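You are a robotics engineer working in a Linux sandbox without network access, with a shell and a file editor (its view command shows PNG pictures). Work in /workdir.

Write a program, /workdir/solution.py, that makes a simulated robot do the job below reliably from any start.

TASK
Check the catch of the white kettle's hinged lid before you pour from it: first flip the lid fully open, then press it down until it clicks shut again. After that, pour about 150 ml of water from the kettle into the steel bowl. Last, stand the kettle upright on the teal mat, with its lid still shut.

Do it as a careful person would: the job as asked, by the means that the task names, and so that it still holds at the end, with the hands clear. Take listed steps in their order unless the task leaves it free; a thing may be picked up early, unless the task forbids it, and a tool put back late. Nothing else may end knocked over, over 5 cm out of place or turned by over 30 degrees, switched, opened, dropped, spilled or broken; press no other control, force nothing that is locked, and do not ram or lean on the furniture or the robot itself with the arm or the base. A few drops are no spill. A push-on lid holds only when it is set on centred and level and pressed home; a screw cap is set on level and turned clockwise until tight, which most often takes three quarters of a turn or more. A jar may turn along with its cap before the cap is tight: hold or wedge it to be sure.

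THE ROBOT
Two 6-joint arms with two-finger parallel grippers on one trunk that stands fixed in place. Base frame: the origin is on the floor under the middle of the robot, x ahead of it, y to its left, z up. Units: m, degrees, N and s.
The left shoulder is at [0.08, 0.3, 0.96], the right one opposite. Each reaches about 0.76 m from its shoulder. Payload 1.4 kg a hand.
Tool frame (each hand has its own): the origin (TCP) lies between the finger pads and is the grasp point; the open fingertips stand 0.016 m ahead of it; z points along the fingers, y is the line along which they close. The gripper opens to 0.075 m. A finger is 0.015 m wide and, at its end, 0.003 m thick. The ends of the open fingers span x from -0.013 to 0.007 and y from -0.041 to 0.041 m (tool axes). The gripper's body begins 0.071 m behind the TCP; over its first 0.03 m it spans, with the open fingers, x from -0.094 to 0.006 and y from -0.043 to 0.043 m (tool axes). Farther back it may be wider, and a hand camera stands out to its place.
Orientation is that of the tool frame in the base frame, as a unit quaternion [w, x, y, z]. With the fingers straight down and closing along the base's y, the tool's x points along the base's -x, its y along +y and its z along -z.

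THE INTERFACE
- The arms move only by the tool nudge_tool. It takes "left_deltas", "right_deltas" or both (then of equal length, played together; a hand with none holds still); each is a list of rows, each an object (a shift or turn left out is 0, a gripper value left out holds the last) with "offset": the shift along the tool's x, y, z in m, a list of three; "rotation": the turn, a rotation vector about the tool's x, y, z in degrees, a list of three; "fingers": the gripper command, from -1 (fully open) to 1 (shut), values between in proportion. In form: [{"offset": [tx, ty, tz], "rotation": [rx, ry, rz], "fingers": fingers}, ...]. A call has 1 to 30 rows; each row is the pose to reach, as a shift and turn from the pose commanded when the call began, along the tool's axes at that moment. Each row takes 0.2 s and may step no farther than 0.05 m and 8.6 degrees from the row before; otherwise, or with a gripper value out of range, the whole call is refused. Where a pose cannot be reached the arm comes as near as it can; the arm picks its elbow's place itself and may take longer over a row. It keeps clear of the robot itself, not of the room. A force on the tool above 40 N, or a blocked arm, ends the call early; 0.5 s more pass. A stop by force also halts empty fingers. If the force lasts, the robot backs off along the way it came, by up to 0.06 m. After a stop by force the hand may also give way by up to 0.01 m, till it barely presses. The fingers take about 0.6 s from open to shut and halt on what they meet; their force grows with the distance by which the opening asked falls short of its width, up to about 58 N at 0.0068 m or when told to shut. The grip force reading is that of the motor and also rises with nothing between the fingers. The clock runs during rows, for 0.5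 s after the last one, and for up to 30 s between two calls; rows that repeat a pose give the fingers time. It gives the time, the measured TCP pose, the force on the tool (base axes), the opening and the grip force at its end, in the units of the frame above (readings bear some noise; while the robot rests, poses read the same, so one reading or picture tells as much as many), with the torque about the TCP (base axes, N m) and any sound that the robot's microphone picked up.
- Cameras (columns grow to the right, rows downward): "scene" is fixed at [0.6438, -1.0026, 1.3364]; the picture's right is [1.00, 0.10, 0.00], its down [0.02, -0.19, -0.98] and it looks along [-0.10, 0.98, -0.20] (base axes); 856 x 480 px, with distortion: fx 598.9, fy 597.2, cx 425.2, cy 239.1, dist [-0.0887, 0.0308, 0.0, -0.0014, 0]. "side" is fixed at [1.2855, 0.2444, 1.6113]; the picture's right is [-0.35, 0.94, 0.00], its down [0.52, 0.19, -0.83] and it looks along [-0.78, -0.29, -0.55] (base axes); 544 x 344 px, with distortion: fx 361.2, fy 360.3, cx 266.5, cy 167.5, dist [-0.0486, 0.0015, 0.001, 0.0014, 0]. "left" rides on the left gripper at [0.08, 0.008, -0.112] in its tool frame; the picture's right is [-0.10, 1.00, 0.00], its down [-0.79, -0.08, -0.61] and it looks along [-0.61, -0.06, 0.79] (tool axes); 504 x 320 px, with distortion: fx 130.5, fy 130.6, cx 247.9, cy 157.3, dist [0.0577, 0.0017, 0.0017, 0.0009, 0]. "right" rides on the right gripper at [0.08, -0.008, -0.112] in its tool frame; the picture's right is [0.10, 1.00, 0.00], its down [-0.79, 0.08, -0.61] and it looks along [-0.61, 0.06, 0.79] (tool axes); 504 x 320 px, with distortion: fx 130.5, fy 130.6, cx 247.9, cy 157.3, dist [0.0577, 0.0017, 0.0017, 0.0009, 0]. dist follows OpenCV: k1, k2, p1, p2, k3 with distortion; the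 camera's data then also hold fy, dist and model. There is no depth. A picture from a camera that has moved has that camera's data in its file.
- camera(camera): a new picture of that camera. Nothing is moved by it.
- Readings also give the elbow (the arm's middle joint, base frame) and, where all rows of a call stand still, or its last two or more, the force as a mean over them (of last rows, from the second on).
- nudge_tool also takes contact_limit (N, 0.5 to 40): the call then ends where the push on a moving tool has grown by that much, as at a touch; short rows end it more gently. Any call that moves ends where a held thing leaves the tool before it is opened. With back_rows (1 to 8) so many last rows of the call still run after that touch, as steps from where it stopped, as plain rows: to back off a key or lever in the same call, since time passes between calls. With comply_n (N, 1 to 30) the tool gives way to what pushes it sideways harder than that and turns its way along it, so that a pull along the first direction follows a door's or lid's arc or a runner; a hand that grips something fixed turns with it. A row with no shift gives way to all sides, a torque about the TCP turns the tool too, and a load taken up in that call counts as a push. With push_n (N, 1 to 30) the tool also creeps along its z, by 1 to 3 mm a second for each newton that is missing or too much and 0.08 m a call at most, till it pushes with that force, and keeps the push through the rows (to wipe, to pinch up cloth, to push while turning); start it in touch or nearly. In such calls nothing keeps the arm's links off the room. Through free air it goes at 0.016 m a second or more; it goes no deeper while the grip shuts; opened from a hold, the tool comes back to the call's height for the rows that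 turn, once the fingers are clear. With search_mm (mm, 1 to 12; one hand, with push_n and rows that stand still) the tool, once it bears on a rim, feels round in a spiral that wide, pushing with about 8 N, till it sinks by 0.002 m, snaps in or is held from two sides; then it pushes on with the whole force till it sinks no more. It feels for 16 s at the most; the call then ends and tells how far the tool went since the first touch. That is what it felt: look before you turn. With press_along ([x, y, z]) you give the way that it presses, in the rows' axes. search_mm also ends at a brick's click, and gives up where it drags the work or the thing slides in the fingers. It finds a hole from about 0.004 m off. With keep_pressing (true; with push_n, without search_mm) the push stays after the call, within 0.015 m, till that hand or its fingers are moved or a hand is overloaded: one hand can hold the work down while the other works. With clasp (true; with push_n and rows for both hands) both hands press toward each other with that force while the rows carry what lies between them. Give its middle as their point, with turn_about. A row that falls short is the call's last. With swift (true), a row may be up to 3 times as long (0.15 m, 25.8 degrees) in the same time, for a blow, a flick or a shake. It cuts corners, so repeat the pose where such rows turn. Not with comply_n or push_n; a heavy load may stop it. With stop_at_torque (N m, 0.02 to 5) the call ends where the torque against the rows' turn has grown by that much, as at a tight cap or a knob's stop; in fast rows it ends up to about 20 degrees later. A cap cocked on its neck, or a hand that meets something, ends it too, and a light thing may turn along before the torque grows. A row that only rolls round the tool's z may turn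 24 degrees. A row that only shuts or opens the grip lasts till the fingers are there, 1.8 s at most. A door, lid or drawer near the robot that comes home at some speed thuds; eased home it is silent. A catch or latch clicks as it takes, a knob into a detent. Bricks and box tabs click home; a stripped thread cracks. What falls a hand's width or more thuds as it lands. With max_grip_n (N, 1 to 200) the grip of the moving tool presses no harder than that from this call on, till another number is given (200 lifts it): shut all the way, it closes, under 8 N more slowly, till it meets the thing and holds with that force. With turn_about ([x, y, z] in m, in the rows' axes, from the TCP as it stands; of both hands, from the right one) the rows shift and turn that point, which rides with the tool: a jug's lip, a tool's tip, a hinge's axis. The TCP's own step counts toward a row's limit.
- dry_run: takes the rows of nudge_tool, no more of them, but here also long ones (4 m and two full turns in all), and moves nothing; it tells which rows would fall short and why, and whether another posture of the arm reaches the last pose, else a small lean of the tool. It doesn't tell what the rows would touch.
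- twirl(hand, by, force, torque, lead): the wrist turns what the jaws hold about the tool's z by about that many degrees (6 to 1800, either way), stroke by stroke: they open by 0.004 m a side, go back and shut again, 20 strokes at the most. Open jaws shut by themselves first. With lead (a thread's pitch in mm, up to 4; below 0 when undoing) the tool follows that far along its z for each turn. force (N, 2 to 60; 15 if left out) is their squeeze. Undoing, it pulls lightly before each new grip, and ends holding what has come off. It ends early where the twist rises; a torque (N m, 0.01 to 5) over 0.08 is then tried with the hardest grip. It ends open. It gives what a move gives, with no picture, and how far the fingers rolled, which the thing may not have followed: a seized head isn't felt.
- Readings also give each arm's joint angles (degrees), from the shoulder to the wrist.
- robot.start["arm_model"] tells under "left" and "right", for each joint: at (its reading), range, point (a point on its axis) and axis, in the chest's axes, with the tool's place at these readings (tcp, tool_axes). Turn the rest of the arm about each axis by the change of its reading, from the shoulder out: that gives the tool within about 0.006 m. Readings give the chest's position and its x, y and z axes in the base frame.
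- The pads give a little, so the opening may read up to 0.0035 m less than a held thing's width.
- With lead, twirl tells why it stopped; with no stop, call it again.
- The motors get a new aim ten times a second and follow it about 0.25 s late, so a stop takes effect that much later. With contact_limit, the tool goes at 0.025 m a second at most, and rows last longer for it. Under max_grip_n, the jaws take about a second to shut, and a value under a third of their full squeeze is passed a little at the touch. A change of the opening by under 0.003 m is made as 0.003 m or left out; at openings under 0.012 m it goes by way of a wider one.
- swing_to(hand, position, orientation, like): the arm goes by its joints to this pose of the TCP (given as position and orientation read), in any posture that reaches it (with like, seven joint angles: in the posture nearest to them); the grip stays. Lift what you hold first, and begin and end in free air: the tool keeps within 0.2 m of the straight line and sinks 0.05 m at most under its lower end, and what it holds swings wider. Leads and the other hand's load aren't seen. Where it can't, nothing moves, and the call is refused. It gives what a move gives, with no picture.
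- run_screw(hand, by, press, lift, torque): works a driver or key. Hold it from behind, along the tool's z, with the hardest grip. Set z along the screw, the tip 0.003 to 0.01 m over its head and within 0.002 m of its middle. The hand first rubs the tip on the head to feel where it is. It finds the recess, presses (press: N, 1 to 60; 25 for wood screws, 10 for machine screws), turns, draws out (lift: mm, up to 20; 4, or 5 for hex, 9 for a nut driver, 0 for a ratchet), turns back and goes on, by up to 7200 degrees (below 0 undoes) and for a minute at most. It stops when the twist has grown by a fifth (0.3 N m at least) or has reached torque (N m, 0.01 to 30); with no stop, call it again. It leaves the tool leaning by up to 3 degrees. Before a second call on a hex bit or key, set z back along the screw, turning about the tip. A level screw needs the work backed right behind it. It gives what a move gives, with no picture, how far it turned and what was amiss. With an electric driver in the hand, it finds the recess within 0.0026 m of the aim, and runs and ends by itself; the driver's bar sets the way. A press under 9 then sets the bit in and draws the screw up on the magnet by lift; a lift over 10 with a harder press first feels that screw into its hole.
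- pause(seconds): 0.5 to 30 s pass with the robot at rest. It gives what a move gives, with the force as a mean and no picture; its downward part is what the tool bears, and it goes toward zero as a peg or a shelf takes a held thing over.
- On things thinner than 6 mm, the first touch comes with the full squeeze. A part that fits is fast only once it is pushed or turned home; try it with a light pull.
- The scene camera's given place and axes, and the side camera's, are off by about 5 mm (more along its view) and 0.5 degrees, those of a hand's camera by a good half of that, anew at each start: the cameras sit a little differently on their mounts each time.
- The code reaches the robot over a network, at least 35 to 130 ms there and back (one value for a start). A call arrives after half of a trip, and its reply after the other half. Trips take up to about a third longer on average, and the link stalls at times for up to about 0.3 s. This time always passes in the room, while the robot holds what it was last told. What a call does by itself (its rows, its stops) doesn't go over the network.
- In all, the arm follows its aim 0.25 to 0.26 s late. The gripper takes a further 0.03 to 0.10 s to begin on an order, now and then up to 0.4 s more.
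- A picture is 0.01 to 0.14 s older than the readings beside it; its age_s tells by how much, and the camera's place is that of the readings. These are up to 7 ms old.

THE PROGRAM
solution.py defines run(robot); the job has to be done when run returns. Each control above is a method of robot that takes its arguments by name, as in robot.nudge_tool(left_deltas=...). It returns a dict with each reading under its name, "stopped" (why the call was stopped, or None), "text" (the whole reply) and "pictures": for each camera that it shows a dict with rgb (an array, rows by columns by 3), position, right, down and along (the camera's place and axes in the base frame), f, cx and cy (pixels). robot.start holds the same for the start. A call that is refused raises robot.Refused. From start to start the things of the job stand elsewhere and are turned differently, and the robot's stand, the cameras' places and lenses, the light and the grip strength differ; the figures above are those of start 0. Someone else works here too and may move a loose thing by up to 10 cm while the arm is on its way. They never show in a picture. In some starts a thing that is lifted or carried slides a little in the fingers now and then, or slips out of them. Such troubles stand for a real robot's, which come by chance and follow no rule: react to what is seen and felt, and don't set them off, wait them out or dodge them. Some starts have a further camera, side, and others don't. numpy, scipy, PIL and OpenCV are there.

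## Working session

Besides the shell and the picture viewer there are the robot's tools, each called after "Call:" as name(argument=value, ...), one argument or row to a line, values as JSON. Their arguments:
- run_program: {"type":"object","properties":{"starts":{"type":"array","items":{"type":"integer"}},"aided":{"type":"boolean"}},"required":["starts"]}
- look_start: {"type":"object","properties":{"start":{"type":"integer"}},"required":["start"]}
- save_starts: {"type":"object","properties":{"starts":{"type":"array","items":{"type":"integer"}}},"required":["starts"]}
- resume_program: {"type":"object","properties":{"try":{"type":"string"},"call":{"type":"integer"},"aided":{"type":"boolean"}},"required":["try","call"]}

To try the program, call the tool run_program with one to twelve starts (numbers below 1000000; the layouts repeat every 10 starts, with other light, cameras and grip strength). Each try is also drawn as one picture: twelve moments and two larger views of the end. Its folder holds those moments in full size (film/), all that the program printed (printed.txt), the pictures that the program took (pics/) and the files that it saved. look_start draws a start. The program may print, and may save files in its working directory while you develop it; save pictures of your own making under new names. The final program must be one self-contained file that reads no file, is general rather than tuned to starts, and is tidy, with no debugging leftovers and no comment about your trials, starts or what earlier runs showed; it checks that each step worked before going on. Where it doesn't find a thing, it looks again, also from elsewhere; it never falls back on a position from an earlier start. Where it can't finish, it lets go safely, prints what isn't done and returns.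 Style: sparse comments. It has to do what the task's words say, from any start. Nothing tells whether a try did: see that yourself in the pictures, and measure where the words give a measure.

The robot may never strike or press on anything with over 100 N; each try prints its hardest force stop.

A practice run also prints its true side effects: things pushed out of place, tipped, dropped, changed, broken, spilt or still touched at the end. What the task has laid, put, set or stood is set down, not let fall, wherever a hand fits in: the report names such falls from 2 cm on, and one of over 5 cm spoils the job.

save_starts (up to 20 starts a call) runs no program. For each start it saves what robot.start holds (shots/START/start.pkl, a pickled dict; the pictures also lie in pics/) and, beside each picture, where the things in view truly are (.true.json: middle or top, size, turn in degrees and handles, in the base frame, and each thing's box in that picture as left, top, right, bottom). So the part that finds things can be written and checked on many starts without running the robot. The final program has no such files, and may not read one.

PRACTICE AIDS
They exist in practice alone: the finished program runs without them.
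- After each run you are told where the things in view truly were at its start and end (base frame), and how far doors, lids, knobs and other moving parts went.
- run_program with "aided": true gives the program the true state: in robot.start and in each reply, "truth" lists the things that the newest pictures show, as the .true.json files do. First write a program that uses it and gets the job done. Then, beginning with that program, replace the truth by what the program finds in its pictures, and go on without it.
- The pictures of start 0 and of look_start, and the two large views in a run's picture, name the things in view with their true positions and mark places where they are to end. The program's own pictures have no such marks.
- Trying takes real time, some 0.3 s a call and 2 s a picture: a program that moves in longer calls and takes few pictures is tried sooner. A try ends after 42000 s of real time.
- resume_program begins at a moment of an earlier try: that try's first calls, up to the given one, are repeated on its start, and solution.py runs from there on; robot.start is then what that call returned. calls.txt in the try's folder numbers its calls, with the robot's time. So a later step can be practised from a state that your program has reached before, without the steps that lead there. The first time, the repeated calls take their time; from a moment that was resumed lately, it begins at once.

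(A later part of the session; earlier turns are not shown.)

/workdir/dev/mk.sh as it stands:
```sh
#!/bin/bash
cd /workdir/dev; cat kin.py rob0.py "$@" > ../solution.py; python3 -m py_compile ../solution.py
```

View /tmp/o.png

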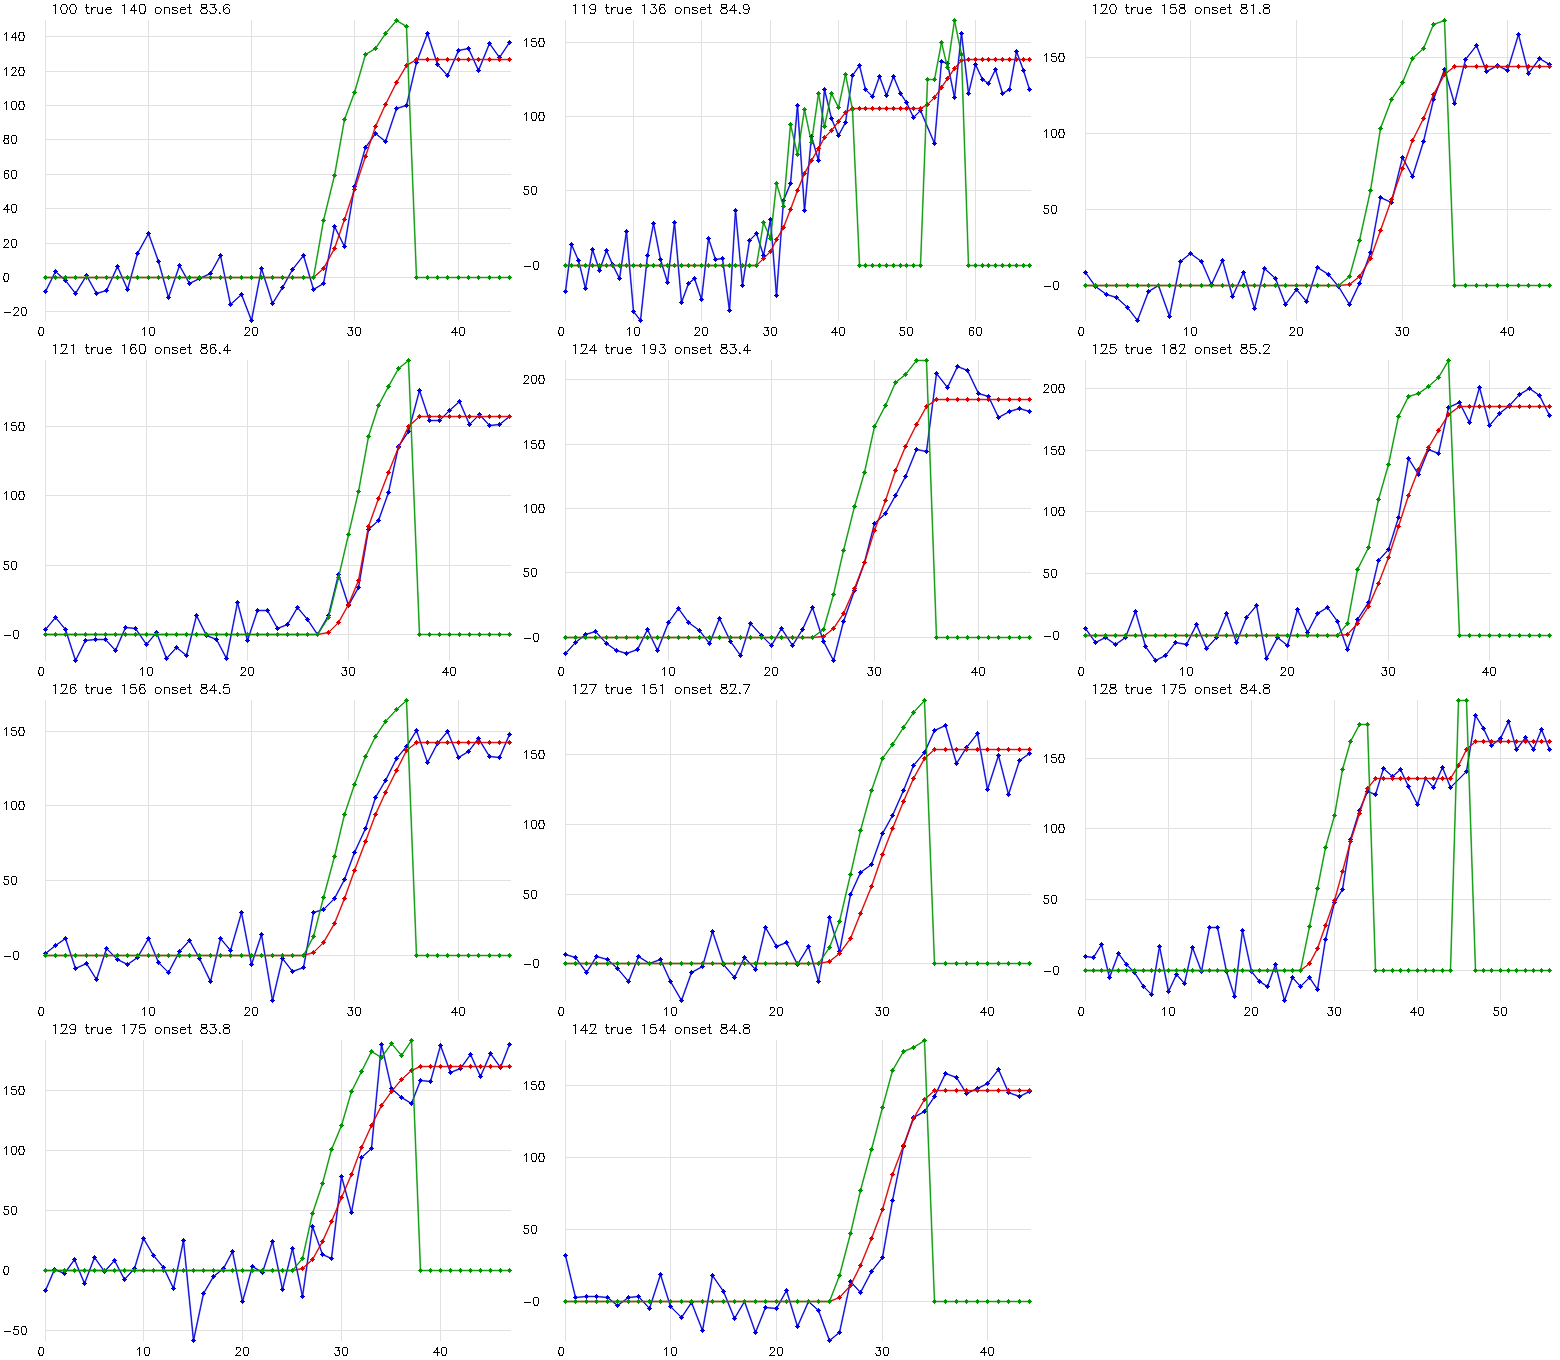

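```bash
cd /workdir; cat src/b_see.py; grep -n "TROUBLE\|grip r" runs/033_start142/log.txt | cut -c1-170
```

```text
# ---- seeing: known outlines are fitted to the edges in a picture

class View:
    """A picture with its camera; T takes camera coordinates to the base frame."""

    def __init__(self, picture):
        self.rgb = np.asarray(picture["rgb"], np.float32)[..., :3]
        axes = np.array([picture["right"], picture["down"], picture["along"]], float).T
        self.T = pose(Rotation.from_matrix(axes).as_matrix(), picture["position"])
        self.focal = np.array([picture["f"], picture.get("fy", picture["f"])])
        self.centre = np.array([picture["cx"], picture["cy"]])
        self.distortion = picture.get("dist", [0] * 5)
        self.size = np.array(self.rgb.shape[1::-1])
        gray = cv2.GaussianBlur(self.rgb.mean(2), (0, 0), 0.6)
        self.gray = gray / np.float32(np.percentile(gray, 90))
        self.mask = np.zeros(gray.shape, np.uint8)

    def project(self, P):
        P = (P - self.T[:3, 3]) @ self.T[:3, :3]
        x, y = np.moveaxis(P[..., :2] / np.maximum(P[..., 2:], 1e-3), -1, 0)
        k1, k2, p1, p2, k3 = self.distortion
        r2 = np.minimum(x * x + y * y, 9 if k1 > 0 else 2.5)
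        k = 1 + r2 * (k1 + r2 * (k2 + r2 * k3))
        bent = [x * k + 2 * p1 * x * y + p2 * (r2 + 2 * x * x), y * k + p1 * (r2 + 2 * y * y) + 2 * p2 * x * y]
        return np.stack(bent, -1) * self.focal + self.centre

    def shows(self, P):
        uv = self.project(P)
        ahead = (P - self.T[:3, 3]) @ self.T[:3, 2] > 0.02
        return ahead & np.all((uv > 3) & (uv < self.size - 4), -1) & (sample(self.mask, uv) == 0)

    def hide(self, P):
        hull = cv2.convexHull(self.project(P).round().astype(np.int32))
        cv2.fillConvexPoly(self.mask, hull, 255)
        cv2.polylines(self.mask, [hull], True, 255, 8)

    def hide_gripper(self, tool, opening):
        blocks = [[(x, y, z) for x in (-0.094, 0.006) for y in (-0.045, 0.045) for z in (-0.097, -0.069)],
                  [0.03 * e + (-0.044, 0, z) for e in radial(np.arange(0, 360, 20)) for z in (-0.09, -0.14)]]
        finger = np.array([(0.003, 0, 0.017), (-0.011, 0, 0.017), (0.003, 0.004, 0.017), (-0.011, 0.004, 0.017),
                           (0.008, 0, -0.07), (0.008, 0.028, -0.065), (-0.09, 0, -0.06), (-0.09, 0.025, -0.06)])
        blocks += [(finger + opening / 2 * Y) * [1, s, 1] for s in (1, -1)]
        for block in blocks:
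            self.hide(apply(tool, block))


def sample(image, uv):
    flat = np.asarray(uv, np.float32).reshape(-1, 2)
    grid = np.concatenate([flat, np.zeros((1024 - len(flat) % 1024, 2), np.float32)]).reshape(-1, 1024, 2)
    values = cv2.remap(image, grid, None, cv2.INTER_LINEAR, borderMode=cv2.BORDER_REPLICATE)
    return values.reshape((-1,) + image.shape[2:])[:len(flat)].reshape(uv.shape[:-1] + image.shape[2:])


def edges(points, across, polarity):
    """Outline samples as rows: point, direction across the edge, and 1 if brighter that way, -1 if darker, else 0."""
    return np.column_stack([points, unit(np.broadcast_to(across, points.shape)), np.full(len(points), polarity)])


def ring(radius, height, eye, polarity, toward, angles):
    """A level circle; toward is the way across it, as a radial and an upward part."""
    e = radial(angles)
    points = e * radius + height * Z
    across = np.cross(np.cross(Z, e), eye - points)
    return edges(points, across * np.sign(np.sum(across * (toward[0] * e + toward[1] * Z), 1, keepdims=True) + 1e-12), polarity)


def limb(r, z, eye, polarity, centre=np.zeros(3)):
    """The silhouette of a body of revolution with this profile."""
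    eye = eye - centre
    nr, nz = unit(np.column_stack([np.gradient(z), -np.gradient(r)])).T
    cos = (nr * r + nz * (z - eye[2])) / (nr * norm(eye[:2]) + 1e-9)
    r, z, nr, nz, cos = (v[np.abs(cos) < 1, None] for v in (r, z, nr, nz, cos))
    sides = [radial(heading(eye) + s * np.degrees(np.arccos(cos[:, 0]))) for s in (1, -1)]
    return np.concatenate([edges(e * r + z * Z + centre, e * nr + nz * Z, polarity) for e in sides])


def tube(line, radius, eye):
    along, sight = unit(np.gradient(line, axis=0)), eye - line
    toward = sight - along * np.sum(sight * along, 1, keepdims=True)
    distance = norm(toward, axis=1, keepdims=True)
    sideways, k = unit(np.cross(along, sight)), np.minimum(radius / distance, 0.9)
    keep = distance[:, 0] > 1.5 * radius
    normals = [s * np.sqrt(1 - k * k) * sideways + k * toward / distance for s in (1, -1)]
    return np.concatenate([edges((line + radius * n)[keep], n[keep], 1) for n in normals])


def handle_line():
    corners = np.array([(0.063, 0, 0.177), (0.1194, 0, 0.1824), (0.1288, 0, 0.0489), (0.076, 0, 0.034)])
    t = np.linspace(0, 1, 6)[:, None]
    upper, lower = [(1 - t) ** 2 * c * unit(a - b) + t * t * c * unit(d - b) + b
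                    for a, b, d, c in [(*corners[:3], 0.034), (*corners[1:], 0.028)]]
    return np.concatenate([np.linspace(corners[0], upper[0], 12)[:-1], upper, np.linspace(upper[-1], lower[0], 14)[1:-1],
                           lower, np.linspace(lower[-1], corners[3], 5)[1:-1]])


HANDLE = handle_line()
SHELL = np.array([r * e + z * Z for e in radial(np.arange(0, 360, 30)) for r, z in ((0.08, 0), (0.07, 0.1), (0.06, 0.2))])


def wall(z):
    return np.polyval(np.polyfit([0.02, 0.1, 0.18], [0.0776, 0.0703, 0.0606], 2), z)


def unhidden(E, eye, handle):
    P = E[:, :3]
    sight = unit(eye - P)
    Q = P[:, None] + sight[:, None] * np.arange(0.006, 0.2, 0.006)[:, None]
    r, z = norm(Q[..., :2], axis=-1), Q[..., 2]
    hidden = np.any((z > 0.001) & (z < 0.209 - 0.012 * (r / 0.058) ** 2) & (r < wall(np.clip(z, 0.02, 0.18)) - 0.0015), 1)
    if handle:
        v = HANDLE - P[:, None]
        t = np.sum(v * sight[:, None], 2)
        hidden |= np.any((t > 0.012) & (np.sum(v * v, 2) - t * t < 0.0102 ** 2), 1)
    return E[~hidden]


def round_parts(eye, step, gap):
    """The kettle's wall, foot and lid, leaving out this many degrees to both sides of the spout."""
    angles = np.arange(0, 360, step)
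    top = angles[(np.abs(angles - 180) >= gap) & (np.abs(wrap(angles)) >= gap / 2)]
    z, dome, e = np.arange(0.025, 0.166, step * 0.0016), np.linspace(1, 0.1, 30), radial(top)
    sight = eye - (0.0579 * e + 0.2 * Z)
    far = (np.sum(sight * e, 1) < 0) & (np.sum(sight * (0.42 * e + Z), 1) > 0)
    return [limb(wall(z), z, eye, 0), ring(0.0792, 0, eye, 1, (1, -1), angles), ring(0.0776, 0.0134, eye, 1, (0, 1), angles),
            ring(0.0583, 0.193, eye, -1, (0, 1), top), ring(0.0579, 0.2, eye, 1, (1, 1), top)[far],
            limb(0.0579 * dome, 0.2104 - 0.0104 * dome ** 2, eye, 1)]


def round_outline(eye):
    return unhidden(np.concatenate(round_parts(eye, 9, 0)), eye, False)


def kettle_outline(eye):
    head, z = np.radians(np.linspace(-80, 85, 12)), np.linspace(0.04, 0.143, 10)
    parts = round_parts(eye, 5, 40) + [tube(HANDLE[:14], 0.0114, eye), tube(HANDLE[14:], 0.0108, eye)]
    parts.append(limb(0.0117 * np.cos(head) ** 0.6, KNOB[2] + 0.0049 * np.sin(head), eye, 1, KNOB * X))
    for e, s in ((radial(-113.1), -1), (radial(-92.5), 1)):  # the sides of the gauge
        if unit(eye - 0.07 * e - 0.1 * Z) @ e > 0.35:
            parts.append(edges(np.outer(wall(z) + 0.0005, e) + np.outer(z, Z), s * np.cross(Z, e), 1))
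    return unhidden(np.concatenate(parts), eye, True)


def bowl_outline(eye):
    angles, z = np.arange(0, 360, 5), np.linspace(0.002, 0.11, 24)
    r = np.interp(z, [0, 0.012, 0.03, 0.042, 0.055, 0.07, 0.085, 0.1, 0.112],
                  [0.0563, 0.0696, 0.0882, 0.0986, 0.1065, 0.1128, 0.1172, 0.1195, 0.1207])
    facing = radial(angles) @ radial(heading(eye))
    return np.concatenate([ring(BOWL_RADIUS, 0.1235, eye, 0, (1, 0), angles), limb(r, z, eye, 0),
                           ring(0.1229, 0.12, eye, 0, (1, 0), angles[facing < 0.3]), ring(0.0563, 0, eye, 0, (1, 0), angles[facing > 0.6])])


def mat_outline(eye):
    return np.concatenate([edges(n * MAT_HALF + np.outer(np.linspace(-0.075, 0.075, 16), np.cross(Z, n))
                                 + Z * MAT_HEIGHT * (eye @ n < MAT_HALF), n, -1) for n in radial(np.arange(4) * 90)])


def finger_outline(eye, opening):
    back = np.linspace(0.003, 0.06, 22)
    outer = np.column_stack([0.002 + 0.1 * back, np.interp(back, [0, 0.0205, 0.066], [0.0052, 0.0074, 0.0209]), 0.016 - back])
    inner = np.column_stack([-0.0085 - 0.75 * back, 0.0003 + 0.03 * back, 0.016 - back])[1:-3]
    lines = [((line + opening / 2 * Y) * [1, s, 1], s * out) for s in (1, -1) for line, out in ((outer, 1), (inner, -1))]
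    return np.concatenate([edges(P, sign * np.cross(eye - P, np.gradient(P, axis=0)), 1) for P, sign in lines])


def match(view, T, outline, reach):
    """Looks across each sample in view for an edge. Gives the points, the normals in the picture,
    the edges' offsets and the offsets to be tolerated (pixels), and the edges' strengths."""
    E = outline(apply(inv(T), view.T[:3, 3]))
    E = E[view.shows(apply(T, E[:, :3]))]
    P = apply(T, E[:, :3])
    uv = view.project(P)
    per_metre = (view.project(P + 1e-4 * E[:, 3:6] @ T[:3, :3].T) - uv) / 1e-4 + 1e-9
    n = unit(per_metre)
    slack = np.hypot(0.65, 0.0005 * norm(per_metre, axis=1))
    steps = np.arange(-reach - 1.5, reach + 1.51, 0.5)
    grid = uv[:, None, None] + steps[:, None, None] * n[:, None, None] + np.array([[-1], [0], [1]]) * (n[:, ::-1] * [1, -1])[:, None, None]
    line = sample(view.gray, grid).mean(2)
    g = line[:, 4:] - line[:, :-4]
    g = np.where(E[:, 6:] == 0, np.abs(g), g * E[:, 6:])
    left, g, right, steps = g[:, :-2], g[:, 1:-1], g[:, 2:], steps[3:-3]
    peak = (g >= right) & (g > left)
    best = np.arange(len(P)), np.argmax(np.where(peak, np.minimum(g, 0.2) * np.exp(-0.7 * (steps / reach) ** 2), -1), 1)
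    offset = steps[best[1]] + 0.25 * np.clip((left - right) / (left - 2 * g + right - 1e-9), -1, 1)[best]
    return P, n, offset, slack, (np.clip((g - 0.015) / 0.07, 0, 1) * peak)[best]


def fit(view, outline, prior, spread, reaches, pivot=(0, 0, 0.1)):
    """Refines a pose, whose spread is given in its own axes (m, degrees). Gives it with the share of the outline found."""
    spread = np.array(spread) * np.r_[1, 1, 1, np.radians([1, 1, 1])]

    def at(x):
        return prior @ pose(p=pivot) @ pose(Rotation.from_rotvec(x[3:]).as_matrix(), x[:3]) @ inv(pose(p=pivot))

    x = np.zeros(6)
    for reach in reaches:
        P, n, offset, slack, strength = match(view, at(x), outline, reach)
        if len(P) < 20:
            return at(x), 0
        own, uv = apply(inv(at(x)), P), view.project(P)
        J = np.stack([np.sum((view.project(apply(at(x + d), own)) - uv) * n, 1) / 1e-5 for d in np.eye(6) * 1e-5], 1)
        step = np.zeros(6)
        for scale in np.array([0.8, 0.5, 0.3, 0.3]) * reach:
            weight = 0.15 * strength / slack ** 2 / (1 + ((offset - J @ step) / np.maximum(scale, slack)) ** 2) ** 2
            step = np.linalg.solve((J.T * weight) @ J + np.diag(spread ** -2), (J.T * weight) @ offset - x / spread ** 2)
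        x = x + step
    return at(x), np.mean(strength * np.exp(-0.5 * ((offset - J @ step) / slack) ** 2))


def best_of(fits):
    return max(fits, key=lambda f: f[1])


def yaw_scores(view, T, yaws):
    """How well the kettle's outline agrees with the picture when it is turned about the axis of T."""
    scores = []
    for yaw in yaws:
        _, _, offset, slack, strength = match(view, T @ standing((0, 0, 0), yaw - yaw_of(T)), kettle_outline, 4)
        scores.append(np.sum(strength * np.exp(-0.1 * (offset / slack) ** 2) - 0.35))
    return np.array(scores)


PLACES = np.array([(x, y, TABLE) for x in np.arange(0.3, 0.95, 0.008) for y in np.arange(-0.6, 0.6, 0.008)])
CORNERS = np.array([(0, 0, 0)] + [(x, y, z) for x in (-1, 1) for y in (-1, 1) for z in (-1, 1)])
FIXED_SPREAD = [0.02, 0.02, 0.012, 0.5, 0.5, 8]
HAND_SPREAD = [0.015, 0.015, 0.015, 3, 3, 4]
MOUNT_SPREAD = [0.005, 0.004, 0.005, 0.3, 0.3, 0.3]


def find_near(view, K):
    """Finds the kettle in a hand camera's picture, searching ever farther round where it is expected."""
    T, score = fit(view, kettle_outline, K, HAND_SPREAD, (6, 4, 3, 3, 3))
    for size, reaches in ((0.011, (12, 8, 6, 4, 3, 3)), (0.024, (24, 16, 12, 8, 6, 4, 3, 3))):
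        if score < 0.66:
            T, score = best_of([(T, score)] + [fit(view, kettle_outline, K @ pose(p=size * d), HAND_SPREAD, reaches) for d in CORNERS])
    fits = [fit(view, kettle_outline, T @ standing((0, 0, 0), a), HAND_SPREAD, (8, 5, 3, 3)) for a in range(-18, 19, 6)]
    return max(fits, key=lambda f: yaw_scores(view, f[0], [yaw_of(f[0])])[0] - 0.4 * abs(wrap(yaw_of(f[0]) - yaw_of(T))))


def find_round(view, outline, last=None):
    """Searches the table for an upright body of revolution, unless it still stands about where it was last."""
    if last is not None:
        T, score = fit(view, outline, pose(p=last), FIXED_SPREAD, (12, 8, 6, 4, 3, 2))
        if score > 0.5:
            return T, score
    eye = view.T[:3, 3] - PLACES
    E = outline(np.array([np.median(norm(eye[:, :2], axis=1)), 0, eye[0, 2]]))
    T = standing(PLACES, heading(eye))
    P = apply(T, E[:, :3])
    uv = view.project(P)
    n = unit(view.project(apply(T, E[:, :3] + 1e-4 * E[:, 3:6])) - uv + 1e-12)
    soft = np.log(cv2.GaussianBlur(view.gray, (0, 0), 1.8) + 0.15)
    slope = sample(np.dstack([cv2.Sobel(soft, -1, 1, 0), cv2.Sobel(soft, -1, 0, 1)]) / 8, uv)
    across, along = np.sum(slope * n, -1), np.abs(np.sum(slope * n[..., ::-1] * [1, -1], -1))
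    evidence = np.where(E[:, 6] == 0, (np.abs(across) - 0.7 * along) / 0.03, (across * E[:, 6] - 0.7 * along) / 0.08)
    score = np.mean(np.clip(evidence, -0.3, 1) * view.shows(P), 1)
    fits = []
    for _ in range(4):
        place = PLACES[np.argmax(score)]
        score[norm(PLACES - place, axis=1) < 0.04] = -1
        fits.append(fit(view, outline, pose(p=place), FIXED_SPREAD, (6, 4, 3, 2, 2)))
    return best_of(fits)


def find_mat(view, kettle):
    r, g, b = [c / np.median(c) for c in cv2.GaussianBlur(view.rgb, (0, 0), 0.7).transpose(2, 0, 1)]
    view = copy.deepcopy(view)
    view.gray = np.clip(((g + b) / 2 - r - np.abs(g - b)) / (g + b + 0.1), 0, 0.3).astype(np.float32) * 1.5
    view.hide(apply(kettle, SHELL))
    teal = ((sample(view.gray, view.project(PLACES)) > 0.2) & view.shows(PLACES)).reshape(-1, 150).astype(np.float32)
    if teal.sum() < 12:
        return np.eye(4), 0
    near = PLACES[(teal.ravel() > 0) & (norm(PLACES - PLACES[np.argmax(cv2.blur(teal, (23, 23)))], axis=1) < 0.2)]
    starts = [standing(np.r_[centre, TABLE], yaw) for yaw in range(0, 90, 15)
              for centre in (near[:, :2].mean(0), cv2.minEnclosingCircle(near[:, :2].astype(np.float32))[0])]
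    return best_of([fit(view, mat_outline, T, [0.03, 0.03, 0.002, 0.3, 0.3, 15], (12, 8, 6, 4, 3, 2), (0, 0, 0)) for T in starts])
14:[  25.3    46 #21]   grip r 0.6 0.021 held [ 0.124 -0.012  0.089] [ 0.02 -0.97 -0.26] com [ 0.0069 -0.1165 -0.0112] K [0.476 0.234 0.891] up [ 0.09 -0.01  1.00] W 11  
56:[  71.4   157 #77]   grip r 0.65 0.021 held [ 0.123 -0.012  0.090] [ 0.01 -0.96 -0.27] com [ 0.0041 -0.1158 -0.0106] K [0.488 0.242 0.903] up [-0.01 -0.02  1.00] W 11 
59:[  77.2   169 #85]   grip r 0.66 0.021 held [ 0.124 -0.011  0.092] [ 0.01 -0.97 -0.26] com [ 0.0099 -0.1168 -0.0089] K [0.490 0.240 0.939] up [0.03 0.01 1.00] W 11  li
62:[  80.1   181 #91]   grip r 0.72 0.0206 held [ 0.125 -0.010  0.092] [ 0.03 -0.97 -0.24] com [ 0.0104 -0.1170 -0.0103] K [0.452 0.201 1.054] up [0.00 0.02 1.00] W 11  l
65:[  89.7   203 #104]   grip r 0.69 0.0206 held [ 0.126 -0.010  0.093] [ 0.04 -0.97 -0.24] com [ 0.0108 -0.1183 -0.0107] K [0.454 0.086 1.123] up [ 0.28 -0.77  0.57] W 1
66:[  94.4   210 #109]   grip r 0.66 0.0206 held [ 0.126 -0.009  0.093] [ 0.04 -0.97 -0.24] com [ 0.0110 -0.1179 -0.0108] K [0.457 0.092 1.079] up [ 0.31 -0.84  0.44] W 1
75:[ 102.3   228 #120]   grip r 0.65 0.0206 held [ 0.126 -0.009  0.093] [ 0.05 -0.97 -0.23] com [ 0.0106 -0.1178 -0.0109] K [0.455 0.090 1.081] up [ 0.32 -0.84  0.44] W 1
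85:[ 110.5   383 #131]   grip r 0.72 0.0206 held [ 0.126 -0.008  0.093] [ 0.05 -0.97 -0.23] com [ 0.0108 -0.1179 -0.0113] K [0.456 0.090 1.094] up [ 0.34 -0.89  0.32] W 1
95:[ 118.5  1212 #142]   grip r 0.69 0.0206 held [ 0.126 -0.008  0.093] [ 0.06 -0.97 -0.23] com [ 0.0106 -0.1181 -0.0116] K [0.458 0.083 1.118] up [ 0.35 -0.93  0.15] W 1
116:[ 139.9  3569 #169]   grip r 0.69 0.0206 held [ 0.126 -0.008  0.094] [ 0.06 -0.97 -0.23] com [ 0.0109 -0.1177 -0.0112] K [0.458 0.091 1.097] up [ 0.31 -0.85  0.42] W 
128:[ 153.0  4382 #188]   grip r 0.69 0.0206 held [ 0.125 -0.008  0.093] [ 0.05 -0.97 -0.24] com [ 0.0115 -0.1170 -0.0110] K [0.446 0.199 1.072] up [-0.01 -0.02  1.00] W 
151:[ 202.0  7991 #244] TROUBLE in check_grip the kettle has slid in the fingers best 0.72  lid -0.0 [0.461, 0.242, 1.128] yaw -155.0 tilt 8 foot 0.92
152:[ 202.0  7991 #244] TROUBLE in lift the kettle has slid in the fingers best 0.72  lid -0.0 [0.461, 0.242, 1.128] yaw -155.0 tilt 8 foot 0.92
153:[ 202.0  7991 #244] TROUBLE in pass_to the kettle has slid in the fingers best 0.72  lid -0.0 [0.461, 0.242, 1.128] yaw -155.0 tilt 8 foot 0.92
154:[ 202.0  7991 #244] TROUBLE in stand_on_mat the kettle has slid in the fingers best 0.72  lid -0.0 [0.461, 0.242, 1.128] yaw -155.0 tilt 8 foot 0.92
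```

```bash
cd /workdir; ls; ls src dev; wc -l src/*.py; cat src/mk.sh
```

```text
__pycache__
dev
pics
runs
shots
solution.py
src
start0
tmp
dev:
arm1.py
arm2.py
bmodel.py
cam.py
common.py
dv.py
e1.py
e10.py
e11.py
e12.py
e13.py
e14.py
e15.py
e16.py
e17.py
e18.py
e2.py
e3.py
e4.py
e5.py
e6.py
e7.py
e8.py
e9.py
find.py
fit.py
grip0.py
kin.py
kmodel.py
mk.sh
mont.py
nv.py
pl.py
rob0.py
servo0.py
shots.py
showshots.py
t_ba.py
t_bobs.py
t_bobs2.py
t_bobs3.py
t_bowl.py
t_cal.py
t_comb.py
t_comb2.py
t_disc.py
t_disc2.py
t_dose.py
t_dq.py
t_f.py
t_find.py
t_finger.py
t_fric.py
t_fric2.py
t_fric3.py
t_fric4.py
t_fric5.py
t_held.py
t_job.py
t_k.py
t_kin.py
t_knob.py
t_knob2.py
t_law.py
t_law2.py
t_law3.py
t_law4.py
t_log.py
t_map.py
t_mat.py
t_off.py
t_plan.py
t_pour.py
t_reach.py
t_round.py
t_water.py
t_wet.py

src:
a_geom.py
b_see.py
c_arm.py
d_job.py
mk.sh
x_dry.py
x_exp.py
x_exp2.py
x_exp3.py
x_exp4.py
x_lid.py
x_log.py
x_wet.py
  157 src/a_geom.py
  277 src/b_see.py
  171 src/c_arm.py
  596 src/d_job.py
    7 src/x_dry.py
    5 src/x_exp.py
   12 src/x_exp2.py
   19 src/x_exp3.py
   15 src/x_exp4.py
    1 src/x_lid.py
   83 src/x_log.py
   26 src/x_wet.py
 1369 total
#!/bin/bash
cd /workdir/src; cat a_geom.py b_see.py c_arm.py d_job.py "$@" > ../solution.py; python3 -m py_compile ../solution.py
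```

```bash
cd /workdir/src; cat c_arm.py
```

```text
# ---- moving

class Link:
    """The robot with its newest readings, and whether a click has been heard."""

    def __init__(self, robot):
        self.robot, self.reply, self.clicked = robot, robot.start, False

    def call(self, name, **arguments):
        try:
            self.reply = getattr(self.robot, name)(**arguments)
        except self.robot.Refused as refusal:
            raise Refusal(f"a move was refused ({refusal})") from refusal
        self.clicked |= "click" in self.reply["text"].lower()
        return self.reply

    @property
    def time(self):
        return self.reply["time_s"]

    def view(self, camera):
        return View(self.robot.camera(camera=camera)["pictures"][camera])


class Arm:
    """One arm. The goal is where the tool should read; the command leads it by the give of the soft joints."""

    def __init__(self, link, side):
        self.link, self.side = link, side
        self.chain = Chain(link.robot.start, side)
        self.command = self.goal = self.now
        self.bias, self.force, self.point = np.zeros(6), np.zeros(3), np.zeros(3)
        self.error = np.zeros(6)  # the true joint angles less their readings
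        self.mount = np.eye(4), 0.5  # where the fingers appear in the tool's frame, and how well they were seen

    def read(self, name):
        return self.link.reply[f"{self.side}_{name}"]

    @property
    def now(self):
        return pose(Rotation.from_quat(np.roll(self.read("orientation"), -1)).as_matrix(), self.read("position"))

    @property
    def opening(self):
        return self.read("finger_gap")

    @property
    def truly(self):
        return self.chain.forward(self.chain.inverse(self.now) + self.error)

    def as_read(self, T):
        return self.chain.forward(self.chain.inverse(T) - self.error)

    def calibrate(self, held, place):
        """Estimates the joints' errors from a thing in the hand that is known to stand upright at this place."""
        K = self.chain.forward(self.chain.inverse(self.now) + np.eye(7, 6, -1)) @ inv(held)
        misfit = np.column_stack([(K[:, :3, 3] - place) / [0.008, 0.008, 0.003], K[:, :2, 2] / 0.02])
        J = misfit[1:] - misfit[0]
        self.error = -np.linalg.solve(J @ J.T + np.diag(JOINT_SPREAD ** -2), J @ misfit[0])

    def raised(self, K, height):
        """This pose higher up, and drawn in so that it stays within reach."""
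        return shift(K, height * Z + 0.45 * (height - LOW) * radial(heading(self.chain.base - K[..., :3, 3])))

    def reachable(self, T):
        """This pose, turned from the present one no farther than the joints allow."""
        options = pose(blend(self.goal, T, np.linspace(1, 0, 11))[:, :3, :3], T[:3, 3])
        return options[np.argmax(np.minimum(self.chain.margin(options), 2))]

    def load(self, point):
        """The weight at a point of the tool that explains the wrist's sag, friction and all."""
        q = self.chain.inverse(self.now)
        return (q - self.chain.inverse(self.command))[3] / self.chain.sag(q, -Z, point)[3]

    def aim(self, T, force, point, extra=0):
        q = self.chain.inverse(T)
        q = q - self.chain.sag(q, force, point) + self.bias + extra
        return self.chain.forward(np.clip(q, self.chain.low + 0.3, self.chain.high - 0.3))

    def check(self, reply):
        if reply["stopped"] or "out of reach" in reply["text"]:
            self.command = self.goal = self.now
            self.bias, self.force = np.zeros(6), np.zeros(3)
            raise Trouble(f"the {self.side} arm was stopped ({reply['stopped'] or 'out of reach'})")

    def rows(self, poses, fingers=None, **options):
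        for first in range(0, len(poses), 30):
            part = np.array(poses[first:first + 30])
            rows = [{"offset": offset.tolist(), "rotation": np.degrees(rotation).tolist(), **({} if fingers is None else {"fingers": fingers})}
                    for offset, rotation in zip(apply(inv(self.command), part[:, :3, 3]), twist(self.command, part))]
            reply = self.link.call("nudge_tool", **{self.side + "_deltas": rows}, **options)
            self.command = part[-1]
            self.check(reply)

    def hop(self, T):
        reply = self.link.call("swing_to", hand=self.side, position=T[:3, 3].tolist(), like=np.insert(self.chain.inverse(T), 2, 0).tolist(),
                               orientation=np.roll(Rotation.from_matrix(T[:3, :3]).as_quat(), 1).tolist())
        self.command = T
        self.check(reply)

    def way(self, targets, by_joints=False):
        stops, t = [self.goal, *targets], np.linspace(0, 1, 21)[1:]
        if by_joints:
            q = self.chain.inverse(np.array(stops))
            return self.chain.forward(np.concatenate([a + np.outer(t, b - a) for a, b in zip(q, q[1:])]))
        return np.concatenate([blend(A, B, t) for A, B in zip(stops, stops[1:])])

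    def go(self, *targets, force=None, point=None, by_joints=False, step=0.03, fingers=None):
        """Moves through the targets while the force borne changes evenly to the one given."""
        force = self.force if force is None else force
        self.point = self.point if point is None else point
        way = self.way(targets, by_joints)
        forces = self.force + np.outer(np.linspace(0, 1, len(way) + 1)[1:], force - self.force)
        aims = np.concatenate([[self.command], self.aim(way, forces, self.point)])
        distance, angle = apart(aims[:-1], aims[1:])
        length = np.r_[0, np.cumsum(np.maximum(distance, angle / 200) / step + 1e-9)]
        at = np.interp(np.linspace(0, length[-1], int(np.ceil(length[-1])) + 1)[1:], length, np.arange(len(length)))
        k = np.minimum(at.astype(int), len(length) - 2)
        poses = blend(aims[k], aims[k + 1], at - k)
        self.goal, self.force = way[-1], force
        # Rows that end with a large lead count as blocked, so a loaded arm goes in short swings.
        if np.abs(self.chain.inverse(self.goal) - self.chain.inverse(poses[-1])).max() < 6 and step < 0.04:
            self.rows(poses, fingers)
        else:
            for T in poses:
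                self.hop(T)

    def settle(self, target, tolerance=0.002, **options):
        self.go(target, **options)
        for _ in range(4):
            distance, angle = apart(self.goal, self.now)
            if distance < tolerance and angle < 700 * tolerance:
                break
            error = self.chain.inverse(self.goal) - self.chain.inverse(self.now)
            self.bias = np.clip(self.bias + 0.8 * error, -4, 4)
            self.go(self.goal)

    def grip(self, fingers, **options):
        try:
            self.rows([self.command] * 2, fingers, **options)
        except Trouble:  # once more from where the hand has come to
            self.rows([self.command] * 2, fingers, **options)

    def relax(self):
        """Stays where the hand is and stops pushing."""
        self.bias = np.zeros(6)
        with contextlib.suppress(Trouble):
            self.go(self.now, force=np.zeros(3), step=0.039)

    def view(self):
        """A picture, its camera's place put right by how the open fingers appear."""
        view, tool = self.link.view(self.side), self.now
        if self.opening > 0.04:
            T, score = fit(view, lambda eye: finger_outline(eye, self.opening), tool, MOUNT_SPREAD, (10, 8, 6, 4, 3, 2, 2), (0.08, 0, -0.112))
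            self.mount = best_of([self.mount, (inv(tool) @ T, score)])
        view.T = tool @ inv(tool @ self.mount[0]) @ view.T
        view.hide_gripper(tool, self.opening)
        return view


HAND = np.array([(-0.005, 0, -0.005, 0.03), (-0.025, 0, -0.05, 0.045), (-0.044, 0, -0.09, 0.06), (-0.044, 0, -0.166, 0.05),
                 (0.03, 0, -0.115, 0.025), (0.075, 0, -0.115, 0.03)])
BODY = np.concatenate([np.column_stack([SHELL, np.zeros(len(SHELL))]), [(*SPOUT, 0), (0.055, -0.095, 0.02, 0.015), (0.125, 0, 0.04, 0.012)]])


def clearance(T, balls, place, radius, height):
    """The distance from balls (middle, radius) that ride on T to an upright cylinder."""
    P = apply(T, balls[:, :3]) - place
    return np.min(np.hypot(np.maximum(norm(P[..., :2], axis=-1) - radius, 0), np.maximum(P[..., 2] - height, 0)) - balls[:, 3], -1)
```

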